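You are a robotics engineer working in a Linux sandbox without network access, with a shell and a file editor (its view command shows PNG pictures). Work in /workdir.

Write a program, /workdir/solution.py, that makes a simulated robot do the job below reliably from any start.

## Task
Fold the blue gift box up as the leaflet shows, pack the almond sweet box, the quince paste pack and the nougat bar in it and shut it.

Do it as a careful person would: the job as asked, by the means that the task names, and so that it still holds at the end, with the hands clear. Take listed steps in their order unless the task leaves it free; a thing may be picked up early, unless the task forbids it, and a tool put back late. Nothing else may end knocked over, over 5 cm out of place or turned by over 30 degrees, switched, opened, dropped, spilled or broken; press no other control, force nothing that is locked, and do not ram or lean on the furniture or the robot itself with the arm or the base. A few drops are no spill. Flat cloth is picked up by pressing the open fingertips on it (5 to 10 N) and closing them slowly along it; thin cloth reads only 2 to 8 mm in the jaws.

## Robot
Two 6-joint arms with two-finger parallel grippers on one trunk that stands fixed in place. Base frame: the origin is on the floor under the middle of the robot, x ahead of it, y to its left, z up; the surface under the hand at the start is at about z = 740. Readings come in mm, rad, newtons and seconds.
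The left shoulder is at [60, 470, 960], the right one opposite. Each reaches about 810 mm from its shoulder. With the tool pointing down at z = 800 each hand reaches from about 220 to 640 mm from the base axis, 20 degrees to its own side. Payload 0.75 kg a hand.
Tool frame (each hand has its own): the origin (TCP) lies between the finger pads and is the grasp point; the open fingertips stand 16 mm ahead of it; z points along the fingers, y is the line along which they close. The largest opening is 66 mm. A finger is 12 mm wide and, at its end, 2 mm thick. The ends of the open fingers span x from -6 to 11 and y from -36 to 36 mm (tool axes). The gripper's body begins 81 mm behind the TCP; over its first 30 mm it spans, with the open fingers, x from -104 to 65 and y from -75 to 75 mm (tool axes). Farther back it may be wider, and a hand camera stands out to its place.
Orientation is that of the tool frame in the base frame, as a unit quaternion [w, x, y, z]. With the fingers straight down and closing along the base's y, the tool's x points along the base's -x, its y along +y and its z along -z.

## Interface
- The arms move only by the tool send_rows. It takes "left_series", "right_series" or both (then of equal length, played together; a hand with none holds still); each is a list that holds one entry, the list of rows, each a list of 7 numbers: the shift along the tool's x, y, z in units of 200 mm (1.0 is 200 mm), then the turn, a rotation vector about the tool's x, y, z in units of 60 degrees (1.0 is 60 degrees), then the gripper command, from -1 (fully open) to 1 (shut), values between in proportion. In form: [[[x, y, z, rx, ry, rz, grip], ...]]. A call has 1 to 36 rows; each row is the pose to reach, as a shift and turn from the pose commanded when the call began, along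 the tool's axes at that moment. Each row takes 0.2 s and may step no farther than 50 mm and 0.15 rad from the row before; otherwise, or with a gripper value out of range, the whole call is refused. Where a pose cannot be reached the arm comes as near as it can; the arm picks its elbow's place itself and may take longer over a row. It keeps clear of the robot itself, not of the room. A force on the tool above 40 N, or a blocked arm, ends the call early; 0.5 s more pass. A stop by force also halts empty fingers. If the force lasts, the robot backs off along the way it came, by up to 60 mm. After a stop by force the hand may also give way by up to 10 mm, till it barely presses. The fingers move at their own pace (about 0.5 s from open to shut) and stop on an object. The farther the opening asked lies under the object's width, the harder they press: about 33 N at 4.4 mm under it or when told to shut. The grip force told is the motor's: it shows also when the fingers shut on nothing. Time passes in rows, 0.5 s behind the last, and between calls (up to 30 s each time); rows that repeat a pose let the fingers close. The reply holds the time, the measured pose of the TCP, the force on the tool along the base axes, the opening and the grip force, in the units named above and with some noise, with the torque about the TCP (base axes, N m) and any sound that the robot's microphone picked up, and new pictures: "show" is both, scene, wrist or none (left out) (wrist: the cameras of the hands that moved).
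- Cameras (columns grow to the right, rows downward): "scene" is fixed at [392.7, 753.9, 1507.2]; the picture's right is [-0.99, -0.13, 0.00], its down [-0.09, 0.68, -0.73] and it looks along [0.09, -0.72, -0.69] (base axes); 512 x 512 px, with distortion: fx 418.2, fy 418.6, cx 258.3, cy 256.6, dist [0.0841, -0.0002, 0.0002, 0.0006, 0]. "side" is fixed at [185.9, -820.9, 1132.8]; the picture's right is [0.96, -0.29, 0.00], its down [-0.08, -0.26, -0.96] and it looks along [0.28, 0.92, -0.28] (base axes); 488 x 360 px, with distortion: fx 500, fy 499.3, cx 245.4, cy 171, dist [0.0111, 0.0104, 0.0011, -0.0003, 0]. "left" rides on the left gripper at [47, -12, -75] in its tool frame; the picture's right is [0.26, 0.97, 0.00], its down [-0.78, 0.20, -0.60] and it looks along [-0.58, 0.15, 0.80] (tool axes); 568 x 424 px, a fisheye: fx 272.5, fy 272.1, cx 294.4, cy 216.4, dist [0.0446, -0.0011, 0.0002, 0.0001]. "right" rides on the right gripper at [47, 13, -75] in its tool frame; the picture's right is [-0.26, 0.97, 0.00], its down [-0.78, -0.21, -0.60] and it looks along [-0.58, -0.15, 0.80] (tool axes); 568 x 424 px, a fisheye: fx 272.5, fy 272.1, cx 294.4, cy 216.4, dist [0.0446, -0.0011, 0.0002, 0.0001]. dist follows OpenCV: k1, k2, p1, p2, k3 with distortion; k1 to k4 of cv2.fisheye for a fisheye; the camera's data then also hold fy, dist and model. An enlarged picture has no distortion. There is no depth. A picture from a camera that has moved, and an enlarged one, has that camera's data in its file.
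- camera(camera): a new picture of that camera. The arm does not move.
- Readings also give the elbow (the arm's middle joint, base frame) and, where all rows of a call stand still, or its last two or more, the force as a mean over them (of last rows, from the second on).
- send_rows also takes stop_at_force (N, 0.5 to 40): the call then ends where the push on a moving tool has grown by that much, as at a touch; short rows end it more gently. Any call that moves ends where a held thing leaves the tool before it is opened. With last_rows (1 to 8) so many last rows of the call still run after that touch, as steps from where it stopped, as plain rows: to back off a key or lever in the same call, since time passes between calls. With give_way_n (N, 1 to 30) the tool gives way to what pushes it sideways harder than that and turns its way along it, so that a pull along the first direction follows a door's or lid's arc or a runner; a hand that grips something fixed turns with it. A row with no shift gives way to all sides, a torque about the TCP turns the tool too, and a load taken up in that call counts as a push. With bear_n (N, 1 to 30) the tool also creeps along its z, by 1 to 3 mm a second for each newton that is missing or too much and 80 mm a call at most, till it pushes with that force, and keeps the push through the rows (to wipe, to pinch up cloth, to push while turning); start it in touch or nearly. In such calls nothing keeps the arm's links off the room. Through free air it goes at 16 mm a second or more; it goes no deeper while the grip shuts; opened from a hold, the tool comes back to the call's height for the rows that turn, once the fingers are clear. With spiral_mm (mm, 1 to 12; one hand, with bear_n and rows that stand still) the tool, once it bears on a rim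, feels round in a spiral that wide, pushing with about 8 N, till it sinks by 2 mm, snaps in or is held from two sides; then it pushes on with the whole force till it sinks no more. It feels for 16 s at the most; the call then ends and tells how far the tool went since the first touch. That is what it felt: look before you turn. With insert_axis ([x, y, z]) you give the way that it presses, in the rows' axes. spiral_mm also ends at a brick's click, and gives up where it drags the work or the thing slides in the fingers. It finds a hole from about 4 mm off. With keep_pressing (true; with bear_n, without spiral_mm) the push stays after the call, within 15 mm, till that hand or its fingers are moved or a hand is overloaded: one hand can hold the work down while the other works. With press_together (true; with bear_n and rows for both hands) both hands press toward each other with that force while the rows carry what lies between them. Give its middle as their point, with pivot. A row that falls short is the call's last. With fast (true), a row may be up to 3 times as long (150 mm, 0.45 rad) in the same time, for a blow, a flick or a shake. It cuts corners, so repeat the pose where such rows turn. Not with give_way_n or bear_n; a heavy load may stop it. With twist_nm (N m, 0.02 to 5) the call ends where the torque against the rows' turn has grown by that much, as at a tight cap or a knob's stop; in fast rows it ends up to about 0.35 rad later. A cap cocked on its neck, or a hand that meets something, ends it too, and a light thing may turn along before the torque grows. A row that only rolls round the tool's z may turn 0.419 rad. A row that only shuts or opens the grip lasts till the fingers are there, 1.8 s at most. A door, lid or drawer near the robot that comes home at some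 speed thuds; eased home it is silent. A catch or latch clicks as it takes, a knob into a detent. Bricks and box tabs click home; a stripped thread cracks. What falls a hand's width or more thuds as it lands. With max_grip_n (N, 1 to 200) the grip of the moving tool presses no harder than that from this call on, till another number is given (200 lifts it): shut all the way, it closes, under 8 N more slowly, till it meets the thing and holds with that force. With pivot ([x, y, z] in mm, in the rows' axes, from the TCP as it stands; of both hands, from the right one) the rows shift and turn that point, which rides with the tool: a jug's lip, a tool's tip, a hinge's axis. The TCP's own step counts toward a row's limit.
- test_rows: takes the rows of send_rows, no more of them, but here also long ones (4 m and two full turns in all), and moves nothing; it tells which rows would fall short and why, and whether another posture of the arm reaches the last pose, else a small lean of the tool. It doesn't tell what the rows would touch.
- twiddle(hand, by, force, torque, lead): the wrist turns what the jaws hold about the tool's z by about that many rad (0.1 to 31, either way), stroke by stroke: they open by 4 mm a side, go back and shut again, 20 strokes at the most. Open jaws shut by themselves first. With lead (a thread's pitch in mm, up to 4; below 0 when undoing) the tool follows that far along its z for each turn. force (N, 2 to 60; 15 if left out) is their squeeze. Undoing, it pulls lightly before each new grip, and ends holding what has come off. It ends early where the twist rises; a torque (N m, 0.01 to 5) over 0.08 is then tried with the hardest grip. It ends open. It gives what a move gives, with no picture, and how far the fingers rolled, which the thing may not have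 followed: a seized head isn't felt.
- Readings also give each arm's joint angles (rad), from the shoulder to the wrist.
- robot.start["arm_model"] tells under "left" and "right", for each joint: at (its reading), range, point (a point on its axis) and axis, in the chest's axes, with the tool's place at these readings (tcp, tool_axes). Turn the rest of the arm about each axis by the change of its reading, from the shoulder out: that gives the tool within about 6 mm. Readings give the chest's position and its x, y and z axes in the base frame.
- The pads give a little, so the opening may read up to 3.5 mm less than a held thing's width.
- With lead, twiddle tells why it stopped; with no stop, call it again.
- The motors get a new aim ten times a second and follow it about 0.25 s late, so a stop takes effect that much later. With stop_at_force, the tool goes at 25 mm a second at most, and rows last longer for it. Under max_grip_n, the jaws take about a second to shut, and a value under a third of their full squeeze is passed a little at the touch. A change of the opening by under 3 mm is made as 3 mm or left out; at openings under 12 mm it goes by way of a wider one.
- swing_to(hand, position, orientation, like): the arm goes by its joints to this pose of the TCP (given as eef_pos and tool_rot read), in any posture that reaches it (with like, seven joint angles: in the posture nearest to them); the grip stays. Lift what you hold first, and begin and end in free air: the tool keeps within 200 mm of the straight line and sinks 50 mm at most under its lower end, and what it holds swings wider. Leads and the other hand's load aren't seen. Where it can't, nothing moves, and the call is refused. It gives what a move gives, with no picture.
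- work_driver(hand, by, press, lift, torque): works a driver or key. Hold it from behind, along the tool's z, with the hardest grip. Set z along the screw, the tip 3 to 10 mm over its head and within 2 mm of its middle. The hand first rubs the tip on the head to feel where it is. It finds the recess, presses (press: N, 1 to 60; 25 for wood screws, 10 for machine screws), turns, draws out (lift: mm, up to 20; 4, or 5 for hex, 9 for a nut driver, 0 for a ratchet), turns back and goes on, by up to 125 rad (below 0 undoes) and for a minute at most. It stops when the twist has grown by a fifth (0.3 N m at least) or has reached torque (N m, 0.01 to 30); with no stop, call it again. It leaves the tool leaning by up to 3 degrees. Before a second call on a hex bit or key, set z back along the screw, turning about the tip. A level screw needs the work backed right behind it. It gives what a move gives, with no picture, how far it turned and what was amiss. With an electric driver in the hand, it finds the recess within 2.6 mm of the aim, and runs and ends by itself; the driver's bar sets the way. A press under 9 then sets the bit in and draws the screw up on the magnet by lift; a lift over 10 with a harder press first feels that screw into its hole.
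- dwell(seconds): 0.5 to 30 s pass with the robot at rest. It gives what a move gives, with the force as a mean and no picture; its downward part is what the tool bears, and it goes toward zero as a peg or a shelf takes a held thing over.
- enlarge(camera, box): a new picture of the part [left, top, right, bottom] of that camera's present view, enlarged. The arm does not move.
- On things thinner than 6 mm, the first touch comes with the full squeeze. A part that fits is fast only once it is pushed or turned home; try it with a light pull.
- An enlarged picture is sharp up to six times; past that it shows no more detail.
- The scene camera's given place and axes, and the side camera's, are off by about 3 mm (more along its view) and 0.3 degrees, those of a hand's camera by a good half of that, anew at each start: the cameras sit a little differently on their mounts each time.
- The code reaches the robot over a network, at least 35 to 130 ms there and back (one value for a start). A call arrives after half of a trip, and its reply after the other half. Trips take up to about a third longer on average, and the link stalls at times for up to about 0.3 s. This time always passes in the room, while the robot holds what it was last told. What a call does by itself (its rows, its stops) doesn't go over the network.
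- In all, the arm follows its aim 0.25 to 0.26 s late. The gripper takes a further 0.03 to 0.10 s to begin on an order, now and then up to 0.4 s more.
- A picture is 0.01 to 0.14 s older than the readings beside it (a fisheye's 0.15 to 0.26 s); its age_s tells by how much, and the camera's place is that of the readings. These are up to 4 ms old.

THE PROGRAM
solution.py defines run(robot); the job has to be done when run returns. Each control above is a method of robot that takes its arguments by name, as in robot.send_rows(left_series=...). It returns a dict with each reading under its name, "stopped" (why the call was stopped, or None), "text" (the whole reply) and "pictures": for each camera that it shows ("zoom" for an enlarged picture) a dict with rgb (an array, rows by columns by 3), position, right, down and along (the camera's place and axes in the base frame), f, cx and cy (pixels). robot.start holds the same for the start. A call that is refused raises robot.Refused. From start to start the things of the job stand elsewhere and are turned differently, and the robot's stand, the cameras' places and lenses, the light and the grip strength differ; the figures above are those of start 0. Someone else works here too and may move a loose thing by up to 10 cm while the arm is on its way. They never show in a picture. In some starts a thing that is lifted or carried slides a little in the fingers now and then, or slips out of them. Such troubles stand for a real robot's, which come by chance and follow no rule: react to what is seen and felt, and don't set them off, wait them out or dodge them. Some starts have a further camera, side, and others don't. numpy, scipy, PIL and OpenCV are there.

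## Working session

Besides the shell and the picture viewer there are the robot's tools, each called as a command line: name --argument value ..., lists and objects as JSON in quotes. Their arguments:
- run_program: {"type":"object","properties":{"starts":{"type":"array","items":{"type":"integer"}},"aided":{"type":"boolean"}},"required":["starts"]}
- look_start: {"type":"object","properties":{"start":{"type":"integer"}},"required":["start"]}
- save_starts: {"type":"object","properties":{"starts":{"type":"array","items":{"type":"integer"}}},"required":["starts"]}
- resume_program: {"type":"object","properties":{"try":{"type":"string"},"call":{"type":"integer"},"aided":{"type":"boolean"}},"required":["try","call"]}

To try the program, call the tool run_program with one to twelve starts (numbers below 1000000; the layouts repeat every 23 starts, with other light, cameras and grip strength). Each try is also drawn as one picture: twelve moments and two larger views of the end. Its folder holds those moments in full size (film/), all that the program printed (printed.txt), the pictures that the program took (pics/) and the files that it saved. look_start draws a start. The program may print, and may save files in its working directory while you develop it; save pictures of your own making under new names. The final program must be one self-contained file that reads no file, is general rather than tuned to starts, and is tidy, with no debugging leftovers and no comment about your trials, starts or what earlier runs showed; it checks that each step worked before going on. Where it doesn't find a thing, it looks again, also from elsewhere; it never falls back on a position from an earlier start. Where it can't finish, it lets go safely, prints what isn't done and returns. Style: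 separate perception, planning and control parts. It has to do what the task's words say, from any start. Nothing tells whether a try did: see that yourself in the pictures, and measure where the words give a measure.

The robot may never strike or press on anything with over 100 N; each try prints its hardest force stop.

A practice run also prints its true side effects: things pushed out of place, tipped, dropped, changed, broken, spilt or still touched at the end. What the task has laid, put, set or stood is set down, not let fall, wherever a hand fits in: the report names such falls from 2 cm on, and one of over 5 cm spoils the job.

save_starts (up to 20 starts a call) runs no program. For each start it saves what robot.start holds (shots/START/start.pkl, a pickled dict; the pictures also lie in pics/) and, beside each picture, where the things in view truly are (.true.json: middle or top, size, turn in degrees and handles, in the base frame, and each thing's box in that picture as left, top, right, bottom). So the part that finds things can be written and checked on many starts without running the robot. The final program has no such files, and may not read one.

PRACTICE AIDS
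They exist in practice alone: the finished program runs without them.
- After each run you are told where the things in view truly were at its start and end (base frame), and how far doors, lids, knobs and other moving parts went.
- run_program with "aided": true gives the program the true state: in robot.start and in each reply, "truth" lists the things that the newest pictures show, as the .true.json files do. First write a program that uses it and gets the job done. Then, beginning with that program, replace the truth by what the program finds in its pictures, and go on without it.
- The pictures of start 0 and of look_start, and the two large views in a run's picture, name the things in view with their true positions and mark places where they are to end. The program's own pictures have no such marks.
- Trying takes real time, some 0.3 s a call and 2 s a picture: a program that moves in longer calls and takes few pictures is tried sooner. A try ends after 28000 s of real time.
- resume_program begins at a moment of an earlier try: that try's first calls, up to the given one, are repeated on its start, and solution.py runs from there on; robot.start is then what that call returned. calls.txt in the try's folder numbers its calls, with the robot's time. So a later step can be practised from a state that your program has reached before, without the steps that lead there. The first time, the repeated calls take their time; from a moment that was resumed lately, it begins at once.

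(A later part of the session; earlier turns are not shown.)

```bash
cd /workdir; cat src/work.py; cat src/item.py
```

```text
# ---------------------------------------------------------------- control: moves that all steps share
HOLD_FORCE = 26.0


class Hands:
    """Both arms, and what is known of the box."""

    def __init__(self, robot):
        self.link = Link(robot)
        self.left, self.right = Arm(self.link, "left"), Arm(self.link, "right")
        self.left.other, self.right.other = self.right, self.left
        self.box = on_table(350, 150, 0)
        self.angles = dict.fromkeys(PANELS, 0.0)  # of the creases, as expected after the last move
        self.seen = dict(self.angles)  # and as at the last look
        self.locked = set()  # panels that can no longer move
        self.stations = stations_for(self.box)
        self.contents = {}  # the places, in the box frame, of the items that are packed or on their way
        self.pictures = []  # of the last look
        self.holder = None  # the arm that holds the box
        self.false_alarm = False

    def packed_bodies(self):
        return [apply(self.box @ place, item_corners(name, 3)) for name, place in self.contents.items()]

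    def view(self, arm, hidden=()):
        return BoxView(arm.look(), [*arm.other.bodies(), *self.packed_bodies(), *hidden])

    def look(self):
        """Measures where the box is and how far its panels are folded."""
        held = self.holder is not None
        if self.holder is self.left:
            self.let_go()
        before = {name: angle for name, angle in self.seen.items() if abs(angle - self.angles[name]) > 10}
        free = [name for name in PANELS if name in before or abs(self.angles[name]) > 5 and name not in self.locked]
        views, agreement = [], 0
        for goal in box_views(self.left.chain, self.right.goal, self.box, self.angles):
            self.fly(self.left, goal, gap=FULL_GAP)
            views.append(self.view(self.left))
            if len(views) > 1:
                box, angles, agreement = track_box(views, self.box, self.angles, free, before, held)
                if agreement > 0.9:
                    break
        if agreement < 0.7:
            raise Trouble("the box cannot be made out")
        self.false_alarm &= apart(box, self.box) < 8
        self.box, self.angles, self.seen = box, angles, dict(angles)
        self.pictures = [view.picture for view in views]

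    def glance(self, arm, hidden=()):
        """Makes sure, just before a touch, that a box which no hand holds is still where it was."""
        if self.holder is None and not self.false_alarm:
            agreement, area = self.view(arm, hidden).agreement(self.box, self.angles)
            if area > 3000 and agreement < 0.8:
                self.false_alarm = True
                raise Mishap("the box seems to have been moved")
        self.false_alarm = False

    def fly(self, arm, goal, then=(), **options):
        """Takes a hand to a pose in free air, over the box and the board."""
        obstacles = np.vstack([box_points(self.box, self.angles), box_points(self.box, self.seen), BOARD_SIDE])
        arm.move([*arched(arm.route(goal), obstacles), goal, *then], **options)

    def approach(self, arm, before, pose, gap):
        """Takes a hand to a pose at the box, by way of one before it."""
        self.fly(arm, before, gap=gap)
        self.glance(arm)
        arm.move(pose)

    def park(self, arm):
        if np.linalg.norm((arm.goal - parked(arm.name))[:3, 3]) > 20:
            self.fly(arm, parked(arm.name), gap=FULL_GAP)

    def take(self, arm, hold, gap=30, from_above=False):
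        """Grips a panel; hold is the hand's pose in the box frame."""
        pose = self.box @ hold
        self.approach(arm, raised(pose, 50) if from_above else drawn_back(pose, 45), pose, gap)
        arm.settle()
        arm.jaws(0, rows=4)
        if not 1 < arm.gap < 13:
            raise Mishap("the jaws have not shut on the card")

    def release(self, arm, by):
        arm.jaws(30)
        arm.move(drawn_back(arm.goal, by))

    def lift_off(self, arm, by=90):
        arm.move([arm.goal, raised(arm.goal, 12), drawn_back(raised(arm.goal, 12), by)])

    def hold_down(self, arm, spot):
        """Presses the floor to the table with shut fingers, so that the box cannot slide."""
        if self.holder is not arm:
            self.make_room(arm)
            pose = self.box @ spot
            self.approach(arm, drawn_back(pose, 110), raised(pose, 6), 0)
            arm.bear(pose, HOLD_FORCE)
            self.holder = arm

    def hold_front(self, arm, v=-22, force=8):
        """Grips the front wall and presses it down."""
        if self.holder is not arm:
            self.make_room(arm)
            self.take(arm, front_grip(arm.name, v), from_above=True)
            arm.move(arm.goal, push=-force * EZ)
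            self.holder = arm

    def make_room(self, arm):
        self.let_go()
        self.park(arm.other)

    def let_go(self):
        """The hand that holds the box leaves it."""
        arm, self.holder = self.holder, None
        if arm is None:
            return
        if arm.height < 15:
            self.lift_off(arm)
        else:
            arm.move(arm.goal)
            arm.jaws(30)
            arm.move([raised(arm.goal, 40), frame(pos=60 * EZ - 10 * self.box[:3, 0]) @ arm.goal])
        if arm is self.right:
            self.park(arm)

    def withdraw(self):
        """After a mishap: a hand that was at work opens and backs away."""
        for arm in (self.left, self.right):
            if arm is not self.holder:
                arm.forget_aim()
                arm.jaws(np.clip(arm.gap + 12, 30, FULL_GAP), max_grip_n=200)
                for back, up in ((25, 5), (40, 25)) if arm.height < 200 else ():
                    try:
                        arm.move(raised(drawn_back(arm.goal, back), up), step=12)
                    except Mishap:
                        arm.jaws(FULL_GAP)
        if self.holder is not self.right:
            self.park(self.right)

    def recover(self):
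        for _ in range(3):
            try:
                self.withdraw()
                return self.look()
            except Mishap as mishap:
                print(f"Backing away: {mishap}")
        raise Trouble("the hands cannot get clear")

    def clear_hands(self):
        self.let_go()
        for arm in (self.left, self.right):
            self.park(arm)

    def give_up(self):
        """Lets go of everything, as far as that can be done."""
        for step in (self.withdraw, self.clear_hands):
            try:
                step()
            except (Mishap, Trouble) as trouble:
                print(f"Letting go: {trouble}")

    def drag(self, places):
        """Slides the flat blank under the fingertips of both hands."""
        way, ways, pushes = [self.box] + spaced(self.box, places, 12, 0.08), {}, {}
        spots, rolls = drag_grips((self.left.chain, self.right.chain), way, self.angles)
        for arm, spot, roll in zip((self.left, self.right), spots, rolls):
            track = np.array([apply(place, spot) for place in way])
            start, *ways[arm] = (dragging(arm.chain, point, roll) for point in track)
            self.approach(arm, raised(start, 60), raised(start, 6), 0)
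            push = arm.bear(start, 17)
            if arm.force[2] < 9 and (arm.pose - start)[2, 3] > 4.5:
                raise Mishap(f"the {arm.name} hand does not bear on the blank")
            headings = [step / max(np.linalg.norm(step), 2) for step in np.diff(track, axis=0)]
            # Leaning fingers that are pushed ahead press harder by themselves.
            pushes[arm] = [5.5 * heading - push * np.clip(1 - 1.6 * heading @ pose[:3, 2], 0.5, 1) * EZ
                           for heading, pose in zip(headings, ways[arm])]
            self.holder = self.left
        self.holder = None
        try:
            move_together(ways, pushes)
        finally:
            self.box = place_from(spots, [apply(arm.pose, TIP * EZ) for arm in ways])
        move_together({arm: [raised(arm.goal, up) for up in (0, 0, 5, 12, 30)] for arm in ways},
                      {arm: [share * arm.push[2] * EZ for share in (1, 0.3, 0, 0, 0)] for arm in ways})
        self.park(self.right)

    def slide(self, arm, hold, places):
        """Grips a wall from above, and leads the box over the table."""
        self.take(arm, hold, gap=34, from_above=True)
        try:
            arm.move([place @ hold for place in spaced(self.box, places, 25, 0.1)], stay=1, carrying=True)
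        finally:
            self.box = levelled(arm.pose @ inv(hold))
        self.holder = arm
        self.let_go()

    def bring(self, station, near):
        """Brings the box to a station, unless it is so near there, by whatever can be held of it so far."""
        flat, covered = self.angles["front"] < 45, self.contents and self.angles["lid"] > -8
        for tolerance in (near, 10, 12, 16, 20):
            places = way_to(self.stations[station], self.box)
            if covered or apart(self.box, places[-1]) < tolerance * (1.6 if flat else 1):
                return
            if "left outer" in self.locked:
                self.make_room(self.right)
                self.slide(self.right, front_grip("right", 25), places)
            else:
                self.make_room(self.left)
                if "right outer" in self.locked:
                    self.slide(self.left, side_grip(), places)
                elif flat:
                    self.drag(places)
                else:
                    self.slide(self.left, gripping("front", self.angles, (-97, 35), (1, 0)), places)
            self.look()
        raise Trouble("the box cannot be brought to where the hands reach it")


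# ---------------------------------------------------------------- perception: the sweets
# Each has a label on top: two rows of lettering, as (half length, lower edge, upper edge), inside a dark
# line. tint is log(red / green), log(green / blue) of the label's paper.
Item = namedtuple("Item", "size rows tint")
ITEMS = {"almond sweet box": Item((80, 45, 18), ((31, 2, 10), (26, -13, -7)), (0.05, 0.48)),
         "quince paste pack": Item((70, 40, 18), ((27, 0, 11), (22, -11, -7)), (0.29, 0.65)),
         "nougat bar": Item((95, 30, 20), ((36, -2, 10), (31, -9, -4)), (0.02, 0.0))}
LINE = np.array([0.925, 0.834])  # the shares of an item's length and width that the line encloses


def item_corners(name, margin=0):
    """In the item's frame, which has its origin under the item's middle and x along it."""
    length, width, height = ITEMS[name].size
    return cuboid(np.array([-length / 2, -width / 2, 0]) - margin, np.array([length / 2, width / 2, height]) + margin)


def label_maps(picture, plane, half):
    """What a picture shows on a plane, in millimetres so far round its origin: the strength of fine
    dark strokes, and the tint of what lies between them."""
    ticks = np.arange(-half, half + 1.0)
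    px = picture.project(apply(plane, np.stack([*np.meshgrid(ticks, ticks), np.zeros(2 * ticks.shape)], -1)))
    rgb = picture.sample(cv2.GaussianBlur(picture.rgb.astype(np.float32), (3, 3), 0.5), px) + 12
    paper = cv2.morphologyEx(rgb, cv2.MORPH_CLOSE, np.ones((5, 5)))
    clear = picture.holds(px) & (picture.sample(finger_mask(picture, 5), px) < 0.5)
    return (1 - rgb[..., 1] / paper[..., 1]) * clear, np.log(paper[..., :2] / paper[..., 1:])


def label_pattern(name):
    """How dark the label is, millimetre by millimetre."""
    (length, width, _), rows, _ = ITEMS[name]
    x, y = np.abs(np.arange(-(length // 2), length // 2 + 1)), np.arange(-(width // 2), width // 2 + 1)[:, None]
    outside = np.maximum(x - LINE[0] * length / 2, np.abs(y) - LINE[1] * width / 2)
    pattern = np.clip(1 - np.abs(outside), 0, 1)
    for half, low, high in rows:
        pattern += 0.4 * (x <= half) * (y > low) * (y <= high)
    return cv2.GaussianBlur(pattern.astype(np.float32), (0, 0), 1.2)


def spot_item(picture, name, place, reach, yaws=range(0, 360, 4)):
    """Searches round a place, in the plane of its label, for an item. Returns a score (0 to 1) and its place."""
    (length, _, height), _, tint = ITEMS[name]
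    half, pattern, best = int(reach + 0.6 * length), label_pattern(name), (0, place)
    ink, tints = label_maps(picture, place @ frame(pos=height * EZ), half)
    alike = np.exp(-np.square((cv2.blur(tints, (15, 15)) - tint) / (0.2, 0.4)).sum(-1) / 2)
    maps = np.dstack([cv2.GaussianBlur(ink, (0, 0), 1.2), 0.4 + 0.6 * alike]).astype(np.float32)
    size, (y, x) = pattern.shape[::-1], np.array(pattern.shape) // 2
    for yaw in yaws:
        ink, alike = cv2.split(cv2.warpAffine(maps, cv2.getRotationMatrix2D((half, half), yaw, 1), maps.shape[:2]))
        spread = np.sqrt(np.abs(cv2.blur(ink ** 2, size) - cv2.blur(ink, size) ** 2) + 0.015 ** 2)
        match = cv2.matchTemplate(ink, (pattern - pattern.mean()) / pattern.std() / pattern.size, cv2.TM_CCORR)
        _, score, _, at = cv2.minMaxLoc(match * (alike / spread)[y:-y, x:-x])
        if score > best[0]:
            best = (score, place @ turn(EZ, yaw) @ frame(pos=[at[0] + x - half, at[1] + y - half, 0]))
    return best


def fit_item(picture, name, guess, tilting, reaches):
    """An item's pose from its label's line, and the share of that line which fits. It may tilt by
    about so many degrees from the guess; reaches tell how far off the line is sought in each round."""
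    length, width, height = ITEMS[name].size
    x, y = LINE * (length, width) / 2
    points, normals = map(np.array, zip(*edge_points(np.array([(x, y), (-x, y), (-x, -y), (x, -y)]), 2.5)))
    straight = (np.abs(points) < (x - 2, y - 2)).any(1)
    points, normals = (np.c_[a[straight], np.zeros(straight.sum())] for a in (points, normals))
    green, hidden = picture.rgb[..., 1].astype(np.float32) + 12, finger_mask(picture, 1)
    label, spread = guess @ frame(pos=height * EZ), np.array([10, 10, 5, 1.75 * tilting, 1.75 * tilting, 15])
    state, t, eye = np.zeros(6), np.arange(-9, 9.01, 0.25), picture.pose[:3, 3]
    for reach in reaches:
        lines = apply(label @ twist(state), points[:, None] + t[:, None] * normals[:, None])
        px = picture.project(lines)
        value = cv2.GaussianBlur(picture.sample(green, px), (5, 1), 1)
        ink = 1 - value / cv2.morphologyEx(value, cv2.MORPH_CLOSE, np.ones((1, 15)))
        peaks = (ink > 0.1) & (ink >= cv2.dilate(ink, np.ones((1, 7)))) & (np.abs(t) <= reach)
        merit = np.where(peaks, np.minimum(ink, 0.3) - 0.03 * np.abs(t - 1), -1)
        i, k = np.arange(len(points)), np.argmax(merit, axis=1)
        showing = picture.holds(px[i, k]) & (picture.sample(hidden, px)[i, k] < 0.5)
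        found = peaks[i, k] & showing

        def misfit(s):
            back = inv(label @ twist(s))
            start, ways = apply(back, eye), (lines[i, k][found] - eye) @ back[:3, :3].T
            return ((start - ways * start[2] / ways[:, 2:] - points[found]) * normals[found]).sum(1)

        for _ in range(4):
            r = misfit(state)
            jac = np.stack([(misfit(state + 0.01 * e) - r) / 0.01 for e in np.eye(6)], 1)
            w = 1 / (1 + (r / (reach / 4)) ** 2)
            state = state - np.linalg.solve(jac.T @ (jac * w[:, None]) + np.diag(spread ** -2.0),
                                            jac.T @ (w * r) + state / spread ** 2)
    fitting = (np.abs(misfit(state)) < 0.7).sum()
    return label @ twist(state) @ frame(pos=-height * EZ), fitting / max(showing.sum(), 0.7 * len(points))


def locate_item(picture, name, guesses, reach, yaws=range(0, 360, 4), tilting=1.0):
    """An item's pose from a near view, and how well it fits (0 to 1). The pose is None if the item is
    not within reach of any of the guesses."""
    score, place = max((spot_item(picture, name, guess, reach, yaws) for guess in guesses), key=lambda found: found[0])
    if place[:3, 0] @ guesses[0][:3, 0] < 0:
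        place = place @ turn(EZ, 180)
    # The item's edge and the lettering run close beside the line, and may catch a single fit.
    pose, share = max((fit_item(picture, name, place @ frame(pos=shift * EY), tilting, reaches)
                       for reaches in ((5, 4, 3, 2, 1.5), (2, 2, 3, 2, 1.5)) for shift in (0, 1.2, -1.2)),
                      key=lambda found: found[1])
    note("   item", name[0], "%.2f %.2f" % (score, share))
    return (pose, share) if score > 0.42 and share > 0.6 else (None, 0)


def spot_lump(picture, box, known):
    """The area (mm^2) and the place of what lies in the box, apart from the known bodies."""
    u, v = np.meshgrid(np.arange(-50, 51.0), np.arange(-74, 75.0))
    px = picture.project(apply(box, np.stack([u, v, np.full_like(u, 18)], -1)))
    covered = finger_mask(picture)
    for corners in known:
        fill_hull(covered, picture, corners)
    rgb = picture.sample(cv2.GaussianBlur(picture.rgb, (5, 5), 1), px)
    lump = (blue_share(rgb) < 0.5) & (rgb[..., 0] > 35) & (picture.sample(covered, px) < 0.5) & picture.holds(px)
    lump = cv2.morphologyEx(lump.astype(np.uint8), cv2.MORPH_OPEN, np.ones((13, 13), np.uint8)) > 0
    return lump.sum(), frame(pos=[u[lump].mean(), v[lump].mean(), CARD] if lump.any() else None)
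```

```bash
cd /workdir; cat src/plan.py; cat tools/rl.py; ls runs/076_start107/pics | tail -n 70 | tr '\n' ' '; ls runs/076_start107
```

```text
# ---------------------------------------------------------------- planning
# Hand poses are worked out in the box frame for the left hand, and mirrored for the right.
MIRROR = np.diag([1.0, -1.0, 1.0, 1.0])


def for_hand(hand, pose):
    return pose if hand == "left" else MIRROR @ pose @ MIRROR


def tool_at(tip, z, y, across=0.0):
    """The pose with the fingers' ends at tip, or the point that far along the tool's y from them."""
    axes = aim(z, y)
    return frame(axes, np.asarray(tip, float) - axes @ [0, across, TIP])


def touching(spot, z, y):
    """The pose of shut fingers whose lowest corner is at spot."""
    axes = aim(z, y)
    corner = [TIP_MIDDLE - 6 * np.clip(5 * axes[2, 0], -1, 1), -1.5 * np.clip(5 * axes[2, 1], -1, 1), TIP]
    return frame(axes, np.asarray(spot, float) - axes @ corner)


def leaning(out, back=0.0):
    """The way the fingers point when the hand leans outwards, and towards the lid."""
    return unit([-np.tan(np.radians(back)), -np.tan(np.radians(out)), -1])


def rolled(out, back, roll):
    """Tool axes for a leaning hand; roll 0 closes across the box, its camera on the near side."""
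    return aim(leaning(out, back), [-sd(roll), cd(roll), 0])


def viewing(axes, target, distance):
    """The pose with these tool axes from which the camera sees target clear of the fingers."""
    return frame(axes, np.asarray(target, float) - axes @ (distance * unit([-0.36, 0.1, 0.93]) + [47, -12, -75]))


def parked(hand):
    return for_hand(hand, frame(rolled(0, 0, 0), [300, 400, 1040]))


# (lean outwards, lean away from the robot, roll, distance) of the views that calibrate a hand.
SURVEY = {"left": [(0, 0, 0, 300), (35, 0, 0, 210), (30, 20, -50, 220), (0, -25, -90, 210),
                   (0, -20, 20, 220), (40, 0, 90, 230), (10, -10, 110, 200)],
          "right": [(30, 0, 0, 260), (45, 0, 10, 210), (40, 10, -50, 230), (15, -20, -90, 210),
                    (30, -25, 20, 220), (45, 0, 90, 230), (30, -15, 95, 210)]}


def survey_view(hand, index, box):
    y = np.clip(box[1, 3] + 20, 140, 220) if hand == "left" else -np.clip(box[1, 3] - 80, 20, 110)
    *axes, distance = SURVEY[hand][index]
    return for_hand(hand, viewing(rolled(*axes), [380, y, TABLE_Z], distance))


def box_views(chain, other, box, angles):
    """Poses from which the left hand sees the whole box, clear of the other hand at its pose."""
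    points = box_points(box, angles)
    middle = (points.min(0) + points.max(0)) / 2
    distance = 150 + 0.72 * np.linalg.norm(points - middle, axis=1).max()
    for out, back, roll in ((0, 0, 0), (38, 0, 0), (5, 10, -75), (25, -15, 60)):
        options = [viewing(rolled(out + more, back + away, roll), middle, distance)
                   for away in (0, 10, 20, -12) for more in (0, 10, 20)]
        yield max(options, key=lambda pose: min(ease(chain, pose), room(pose, other) / 4, 10))


def stations_for(blank):
    """Where the box has to stand for each part of the work, as (x, y, yaw), after the places on the way there.

    Edges are pried up against the table. That is sure to reach as far to the left as the blank did,
    and to be free as far to the right.
    """
    left = box_points(blank, {})[:, 1].max()
    flaps, ends = np.clip(left - 170, 155, 255), np.clip(left - 215, 108, 166)
    return {"flaps": [(340, flaps, np.interp(flaps, [155, 205], [-15, 0]))],
            "ends": [(345, flaps, 30), (380, ends, 90)],
            "back": [(385, 105, 90)],
            "right": [(368, 218, 158)],
            "left": [(410, 225, 150), (425, 215, 90), (410, 190, 30), (400, 135, -14)],
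            "packing": [(335, 110, 50)],
            "lid": [(340, 104, -12)]}


# Points over the part of the table where the board with the sweets stands.
BOARD_SIDE = np.array([(x, y, TABLE_Z + 35) for x in range(280, 640, 30) for y in range(-400, 30, 30)])


def way_to(station, box):
    *via, goal = station
    yaw = wrap(yaw_of(box) - 70) + 70
    return [on_table(*place) for place in via if (yaw - place[2]) * (place[2] - goal[2]) > 0] + [on_table(*goal)]


def crease(name, angles, along):
    """A frame on a panel's crease: x the way the unfolded panel lies, z its parent's inner side."""
    parent, point, axis, _ = PANELS[name]
    return fold(angles)[parent] @ frame(np.column_stack([np.cross(EZ, axis), -axis, EZ]), point + along * np.abs(axis))


# For the panels that are pried up: the place along the crease, the panel's length, and which finger is outside.
PRYING = {"left inner": (0, 62, 1), "right inner": (0, 62, -1), "front": (30, 62.8, -1), "tuck": (0, 56.4, 1)}


def prying(name, wide, angle, gap):
    """Jaws that were opened so wide across a panel, tilted about the inner finger's end."""
    along, length, flip = PRYING[name]
    foot = np.array([length + 4.5 - wide, 0, CARD / 2])
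    upright = tool_at(foot, -EZ, flip * EX, -flip * gap / 2) @ frame(pos=[-TIP_MIDDLE, 0, 0])
    return crease(name, {}, along) @ turn(-EY, angle, foot) @ upright


def lifting(radius, angle, lean, gap=FULL_GAP, flip=1):
    """In a crease frame: the outer finger's end under the panel, which stands at that angle."""
    tip = radius * np.array([cd(angle), 0, sd(angle)]) + CARD / 2 * np.array([sd(angle), 0, -cd(angle)])
    pose = tool_at(tip, [-sd(lean), 0, -cd(lean)], flip * np.array([cd(lean), 0, -sd(lean)]), flip * gap / 2)
    return pose @ frame(pos=[6 * np.clip(5 * pose[2, 0], -1, 1) - TIP_MIDDLE, 0, 0])


def raised(pose, by):
    return frame(pos=by * EZ) @ pose


def drawn_back(pose, by):
    return pose @ frame(pos=-by * EZ)


def pressing(spot, lean, towards, roll):
    """Shut fingers on spot, the hand leaning towards one azimuth and its camera at another."""
    z = -np.array([sd(lean) * cd(towards), sd(lean) * sd(towards), cd(lean)])
    return touching(spot, z, np.cross(z, [cd(roll), sd(roll), 0]))


def dragging(chain, spot, roll):
    """Shut fingers on a spot of the table, leaning towards their shoulder the more the farther it is."""
    x, y, _ = chain.points[0] - spot
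    azimuth = np.degrees(np.arctan2(y, x))
    return pressing(spot, np.interp(np.hypot(x, y), [330, 480, 730], [0, 8, 46]), azimuth, azimuth + roll)


def drag_grips(chains, way, angles):
    """Where the left and the right fingertips stand on the flat blank to slide it along a way, and
    how far the hands are rolled. Near the robot's stand, the right one turns its narrow side to it."""
    def merit(option):
        spots, rolls = option
        poses = [[dragging(*grip) for grip in zip(chains, apply(place, spots), rolls)] for place in way[::4] + way[-1:]]
        worst = min(min(*map(ease, chains, pair), room(*pair) / 4) for pair in poses)
        return min(worst, 4.5) if any(rolls) else worst

    rights = [(-46, -73), (-30, -74), (-5, -110), (35, -135)] + ([(0, -185)] if angles["right inner"] < 5 else [])
    return max(((np.array([(*left, CARD), (*right, CARD)]), (0, roll))
                for left in ((112, 74), (170, 90)) for right in rights for roll in (0, -20, -40)), key=merit)


def place_from(spots, points):
    """The blank's place when two spots of it are at these points."""
    (x0, y0, _), (x1, y1, _) = spots[0] - spots[1], points[0] - points[1]
    turned = turn(EZ, np.degrees(np.arctan2(y1, x1) - np.arctan2(y0, x0)))
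    return levelled(frame(pos=np.mean(points, 0) - apply(turned, spots.mean(0))) @ turned)


def gripping(name, angles, spot, along, flip=1):
    """The jaws on both faces of a panel: their ends at spot of the blank, pointing along it."""
    pose = tool_at([*spot, CARD / 2], [*along, 0], flip * EZ) @ frame(pos=[-TIP_MIDDLE, 0, 0])
    return fold(angles)[name] @ pose


def lid_grip(back, slope, depth=90):
    return gripping("lid", {"back": back, "lid": slope - back}, (120 + depth, 0), (-1, 0), -1)


def under_tuck(tuck, depth, gap):
    """Open jaws, the lower finger so far under the tuck flap of the slightly lifted lid."""
    grip = gripping("tuck", {"back": 12, "lid": 13, "tuck": tuck}, (286.4 - depth, 0), (-1, 0), -1)
    return grip @ frame(pos=[0, 1.5 - gap / 2, 0])


def sweep(*keys, step=7):
    """Values from the first tuple through the others, none changing by more than step."""
    keys = np.array(keys, float).reshape(len(keys), -1)
    parts = [np.linspace(a, b, int(np.abs(b - a).max() / step) + 2)[1:] for a, b in zip(keys, keys[1:])]
    return np.squeeze(np.vstack(parts), axis=1) if keys.shape[1] == 1 else np.vstack(parts)


# Balls (x, y, z, radius in the tool frame) that cover a hand with its jaws at any opening.
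HAND_BALLS = np.array([(2, y, 6, 14) for y in (-30, -10, 10, 30)] + [(0, y, -40, 34) for y in (-34, 0, 34)]
                      + [(0, y, -84, 28) for y in (-58, -20, 20, 58)] + [(46, 0, -84, 28), (-98, 0, -112, 40)]
                      + [(0, 0, z, 40) for z in (-130, -170, -210)], float)


def room(pose, other):
    """The distance between two hands."""
    a, b, radii = apply(pose, HAND_BALLS[:, :3]), apply(other, HAND_BALLS[:, :3]), HAND_BALLS[:, 3]
    return (np.linalg.norm(a[:, None] - b, axis=2) - radii[:, None] - radii).min()


def headroom(pose, obstacles, margin=18):
    """The least height of the TCP, over that place and with those axes, at which the hand is clear."""
    balls, radii = apply(pose, HAND_BALLS[:, :3]), HAND_BALLS[:, 3:] + margin
    spare = radii ** 2 - ((balls[:, None, :2] - obstacles[:, :2]) ** 2).sum(2)
    tops = np.where(spare > 0, obstacles[:, 2] + np.sqrt(np.abs(spare)), TABLE_Z + radii)
    return pose[2, 3] + (tops - balls[:, 2:]).max()


def arched(way, obstacles):
    """The way, raised where it has to be, so that it rises once and comes down once."""
    need = np.array([max(pose[2, 3], headroom(pose, obstacles)) for pose in way])
    need = np.maximum(need, np.maximum(np.r_[need[1:], 0], np.r_[0, need[:-1]]) - 15)
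    heights = np.minimum(np.maximum.accumulate(need), np.maximum.accumulate(need[::-1])[::-1])
    return [raised(pose, height - pose[2, 3]) for pose, height in zip(way, heights)]


def at_side(side, pose):
    """In the box frame: a pose that is given in a side wall's crease frame."""
    return for_hand(side, crease("left outer", {}, -5) @ pose)


def astride(side, x, z, lean, gap):
    """Open jaws across a side wall, the outer finger's end at (x, z) of its crease frame.

    On the left side the wrist's range asks for the hand turned half round. It then has to lean
    away from the lid as it comes upright.
    """
    pose = tool_at([x, 0, z], [-sd(lean), 0, -cd(lean)], [-cd(lean), 0, sd(lean)], -gap / 2)
    if side == "left":
        tilt = np.interp(lean, [15, 50], [22, 0])
        pose = frame(pos=-0.55 * tilt * EY) @ pose @ turn(EZ, 180) @ turn(EY, -tilt, TIP * EZ)
    return at_side(side, pose @ frame(pos=[-TIP_MIDDLE, 0, 0]))


def under_flap(side, outer, rim, inner, depth, lean, gap):
    """The outer finger's end under the inner wall, so far from its edge."""
    folded = fold({"left outer": outer, "left rim": rim, "left inner": inner})["left inner"]
    x, _, z = apply(inv(crease("left outer", {}, 0)) @ folded, [0, 220 - depth, 0])
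    return astride(side, x, z, lean, gap)


# For each ear, keys of: its angle, the place of the touch (out from the crease, height on the wall),
# the hand's lean (outwards, towards the front), its roll and its opening. A high touch would tip
# the wall inwards until the ear jams on the card below. The back ears differ in the way the hand
# rolls to clear the lid, for the sake of the wrist's range.
BACK_EAR = [(-62, 60, 5, 50, -3, 0, 66), (-54, 50, 5, 51, -3, 0, 66), (-40, 46, 5, 51, -4, 0, 66),
            (0, 46, 5, 48, -8, 0, 66), (30, 44, 9, 41, -2, 0, 46)]
FRONT_EAR = [(-62, 50, 5, 45, 10, 0, 60), (-40, 45, 5, 45, 10, 0, 56), (0, 46, 5, 45, 10, 0, 40),
             (30, 44, 8, 42, 5, 0, 34), (60, 41, 16, 42, 2, 0, 28), (85, 40, 19, 42, 0, 0, 22),
             (105, 40, 18, 45, -5, 0, 0), (150, 40, 18, 48, -12, 0, 0)]
EAR_PUSH = {"right front": FRONT_EAR, "left front": FRONT_EAR,
            "right back": BACK_EAR + [(60, 40, 17, 42, 5, 0, 30), (85, 39, 21, 42, 15, 0, 20),
                                      (105, 38, 20, 38, 26, 20, 0), (150, 39, 18, 30, 25, 90, 0)],
            "left back": BACK_EAR + [(60, 40, 17, 42, 5, -5, 30), (85, 39, 21, 43, 15, -25, 16),
                                     (105, 38, 20, 44, 21, -45, 0), (150, 39, 18, 44, 24, -55, 0)]}


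def behind_ear(side, wall, wall_angle, angle):
    """The pose and opening with one fingertip low on the outer face of an ear at that angle."""
    name, end, keys = f"left {wall} ear", 1 if wall == "back" else -1, np.array(EAR_PUSH[f"{side} {wall}"])
    radius, height, out, forward, roll, gap = (np.interp(angle, keys[:, 0], column) for column in keys.T[1:])
    ear, z = fold({wall: wall_angle, name: angle})[name], leaning(out, -forward)
    axes = aim(z, np.cross(z, EY)) @ rot_of(np.radians(roll) * EZ)
    towards = ear[:3, 2] @ axes - np.interp(angle, [20, 70], [1, 0]) * axes[2]
    corner = [TIP_MIDDLE + np.clip(18 * towards[0], -6, 6), end * np.sign(axes[0, 1]) * gap / 2, TIP]
    return for_hand(side, frame(axes, apply(ear, [end * (56.5 + height), 85 + radius, 0]) - axes @ corner)), gap


def butting(side, x, z, lean, roll=None):
    """Shut fingers with the middle of their flat ends at (x, z) of a side wall's crease frame,
    the ends lying across the crease."""
    roll = np.interp(lean, [20, 60], [-20, 0]) if roll is None else roll
    pose = tool_at([x, 0, z], [-sd(lean), 0, -cd(lean)], -EY) @ turn(EZ, roll)
    return at_side(side, pose @ frame(pos=[-TIP_MIDDLE, 0, 0]))


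def front_grip(hand, v=-22):
    """The jaws on the front wall from above, the hand leaning to its own side."""
    return for_hand(hand, tool_at([-56.5, v, 43], leaning(33), -EX) @ frame(pos=[-TIP_MIDDLE, 0, 0]))


def side_grip():
    """The jaws on the finished right wall, from above."""
    return for_hand("right", tool_at([-5, 85, 30], -EZ, -EY) @ frame(pos=[-TIP_MIDDLE, 0, 0]))


def tuck_grip(lid, tuck):
    """The jaws on the left corner of the tuck flap."""
    inwards = -np.array([cd(55), sd(55)])
    return gripping("tuck", {"back": 89, "lid": lid, "tuck": tuck}, (262.4, 49) + 16 * inwards, inwards)


def wing_grip(hand, lid, angle, rise=46):
    folded = {"back": 89, "lid": lid, "left wing": angle}
    return for_hand(hand, gripping("left wing", folded, (178, 100), (-sd(rise), -cd(rise)), -1))


def behind_wing(hand, lid, angle, radius, behind, gap, rise=26):
    """The front fingertip on the outer face of that hand's wing; the hand stands out to the side,
    so many degrees behind the lid's plane and risen along it."""
    folded = fold({"back": 89, "lid": lid, "left wing": angle})
    z = -folded["lid"][:3, :3] @ [sd(rise), cd(rise) * cd(behind), -cd(rise) * sd(behind)]
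    y = -folded["lid"][:3, :3] @ [0, sd(behind), cd(behind)]
    pose = tool_at(apply(folded["left wing"], [186, 77.5 + radius, 0]), z, y, -gap / 2)
    return for_hand(hand, pose @ frame(pos=[-TIP_MIDDLE, 0, 0]))


def over_lid(spot, finger, lean, gap):
    """Open jaws over the lid's front edge, leaning to the front: the rear (1) or the front (-1)
    fingertip at spot."""
    pose = tool_at(spot, [sd(lean), 0, -cd(lean)], EX, finger * gap / 2)
    return pose @ turn(EY, np.interp(lean, [-8, 12], [-22, 0]), TIP * EZ) @ frame(pos=[-TIP_MIDDLE, 0, 0])


def on_tuck(lid, tuck, lean, gap):
    return over_lid(apply(fold({"back": 89, "lid": lid, "tuck": tuck})["tuck"], [266, -12, 0]), -1, lean, gap)


def on_lid(lid, lean, behind, gap):
    return over_lid(apply(fold({"back": 89, "lid": lid})["lid"], [194, -12, 0]) + behind * EX, 1, lean, gap)


def backstop():
    """The side of the right hand's shut fingers against the top of the back wall."""
    return pressing([70, -20, 48], 62, -68, -50)


BOARD_HEIGHT = 12.0
# The parts of the table that are searched for an item, one after the other.
SEARCH = [(450, -210), (560, -210), (340, -210), (500, -30), (450, -380), (340, -40), (560, -350), (320, -340)]


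def search_view(x, y):
    return for_hand("right", viewing(rolled(20 * (y > -100), 0, 0), [x, -y, TABLE_Z + 25], 280))


def item_grip(size):
    """The jaws on the long sides of an item, in its frame (under its middle, x along it)."""
    return tool_at([8, 0, size[2] - 11], [sd(24), 0, -cd(24)], EY) @ frame(pos=[-TIP_MIDDLE, 0, 0])


def ease(chain, pose):
    """How far an arm at this pose is from its limits, from a straight wrist and from its stand (degrees)."""
    q = chain.posture(pose)
    if not chain.reaches(pose, q):
        return -90
    limits = np.degrees(np.minimum(q - chain.range[:, 0], chain.range[:, 1] - q))
    stand = (apply(chain.pose(q - chain.offset), HAND_BALLS[:, :3])[:, 0] - HAND_BALLS[:, 3]).min() - 170
    return min(*limits, np.degrees(q[4]) - 14, stand / 2)


def picking(chain, place, size):
    """The hand's pose for an item: from one end or the other, tilted sideways as little as will do."""
    def merit(option):
        tilt, pose = option
        return min(*(ease(chain, at) for at in (pose, raised(pose, 60), drawn_back(pose, 65))), 7) - abs(tilt) / 4

    return max(((tilt, place @ turn(EZ, end) @ turn(EX, tilt, [0, 0, size[2] - 10]) @ item_grip(size))
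                for end in (0, 180) for tilt in (0, 5, -5, 10, -10, 15, -15, 22, -22)), key=merit)[1]


def item_views(chain, place, size, obstacles):
    """Poses for a close look at an item. They differ in tilt, because a glossy label may glare."""
    first = inv(place) @ drawn_back(picking(chain, place, size), 65)
    tilts = [(EX, 0), (EX, 26), (EX, -26), (first[:3, 1], 24), (first[:3, 1], -20)]
    poses = [place @ turn(axis, angle, size[2] * EZ) @ first for axis, angle in tilts]
    return [pose for pose in poses if ease(chain, pose) > -5 and headroom(pose, obstacles, 0) < pose[2, 3]]


# Where each item lies across the box, and how far over what is under it it is released. The last
# goes between the others: fingers that went down with it would spread them under the lid's wings.
PACKED = {"almond sweet box": (-39.5, 1.5), "quince paste pack": (42, 1.5), "nougat bar": (2.5, 12)}


def lies_in(box, place):
    return (np.abs(apply(inv(box), place[:3, 3])[:2]) < (56, 80)).all()


def setting_down(name, held, contents):
    """The hand's pose in the box frame for releasing an item that has the pose held in the tool frame.

    Near a side wall the item is tilted, so that the fingers clear the wall.
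    """
    size, (v, height) = ITEMS[name].size, PACKED[name]
    tilt = np.sign(v) * np.interp(abs(v) + size[1] / 2, [46, 64], [0, 16])
    place = frame(pos=[1, v, 0]) @ turn(EX, tilt, [0, -np.sign(v) * size[1] / 2, 0])
    usual, level = place @ item_grip(size), place @ inv(held)
    pose = blend(usual, level, min(1, 0.17 / (1e-6 + np.linalg.norm(vec_of(usual[:3, :3].T @ level[:3, :3])))))
    corners = apply(pose @ held, item_corners(name))
    floor = max([CARD] + [apply(other, item_corners(key))[:, 2].max() for key, other in contents.items()
                          if key != name and abs(other[1, 3] - v) < (size[1] + ITEMS[key].size[1]) / 2 - 4])
    shift = apply(place, item_corners(name)).mean(0) - corners.mean(0)
    return frame(pos=[*shift[:2], floor + height - corners[:, 2].min()]) @ pose
"""replay of recorded looks"""
import sys,glob,time
exec(open('/workdir/tools/lib.py').read())
def unpack(d):
    p=Picture.__new__(Picture); p.__dict__.update(d); p.rgb=cv2.imdecode(np.frombuffer(d['rgb'],np.uint8),1); return p
def load(f):
    d=pickle.load(open(f,'rb')); d['pictures']=[unpack(p) for p in d['pics']]
    if 'hidden' in d: d['views']=[BoxView(p,h) for p,h in zip(d['pictures'],d['hidden'])]
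    return d
def overlay(v,box,angles):
    im=v.picture.rgb[...,::-1].copy(); dr=v.draw(box,angles,1); e=cv2.morphologyEx(dr,cv2.MORPH_GRADIENT,np.ones((2,2),np.uint8))>0
    im[v.clear<.5]//=2; im[e]=(0,0,255); return im
def errs(d,out):
    b,a,s=out; e=inv(d['box'])@b; A={k:v for k,v in d['true'].items() if k in PANELS}
    return 'e(%.0f %.0f %.0f) %.3f '%(*e[:2,3],yaw_of(e),s)+' '.join(f'{short(k)}{a[k]-v:+.0f}' for k,v in A.items() if abs(a[k]-v)>5 and not k.endswith('rim'))
if __name__=='__main__':
    d=load(sys.argv[1]); A={**d['args'][1],**{k:v for k,v in d['true'].items() if k in PANELS}}
    print('args',np.r_[d['args'][0][:2,3],yaw_of(d['args'][0])],{short(k):round(v) for k,v in d['args'][1].items() if abs(v)>1},d['args'][3]); print('true',np.r_[d['box'][:2,3],yaw_of(d['box'])],{short(k):round(v) for k,v in d['true'].items() if abs(v)>1})
    t=time.time(); d['out']=track_box(d['views'],*d['args']); print(time.time()-t)
    print(errs(d,d['out']),'dis',disagreement(d['views'],*d['out'][:2]),'true',disagreement(d['views'],d['box'],A))
    r=refine_box(d['views'],d['box'],A,d['args'][2]); print('from truth',errs(d,(*r,0)),disagreement(d['views'],*r))
    cv2.imwrite('/workdir/view/m.png',np.vstack([np.hstack([overlay(v,*s) for v in d['views'][:2]]) for s in(d['out'][:2],r)]))
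693_left.json 693_left.png 697_right.json 697_right.png 708_left.json 708_left.png 711_left.json 711_left.png 714_left.json 714_left.png 742_left.json 742_left.png 745_left.json 745_left.png 748_left.json 748_left.png 767_left.json 767_left.png 770_left.json 770_left.png 774_right.json 774_right.png 790_left.json 790_left.png 793_left.json 793_left.png 802_right.json 802_right.png 812_left.json 812_left.png 815_left.json 815_left.png 819_right.json 819_right.png 845_left.json 845_left.png 848_left.json 848_left.png 859_left.json 859_left.png 862_left.json 862_left.png 869_left.json 869_left.png 875_left.json 875_left.png 878_left.json 878_left.png 891_left.json 891_left.png 894_left.json 894_left.png 898_right.json 898_right.png 918_left.json 918_left.png 921_left.json 921_left.png 925_right.json 925_right.png 944_left.json 944_left.png 947_left.json 947_left.png 951_right.json 951_right.png 971_left.json 971_left.png 974_left.json 974_left.png calls.txt
film
film.png
pics
printed.txt
solution.py
```

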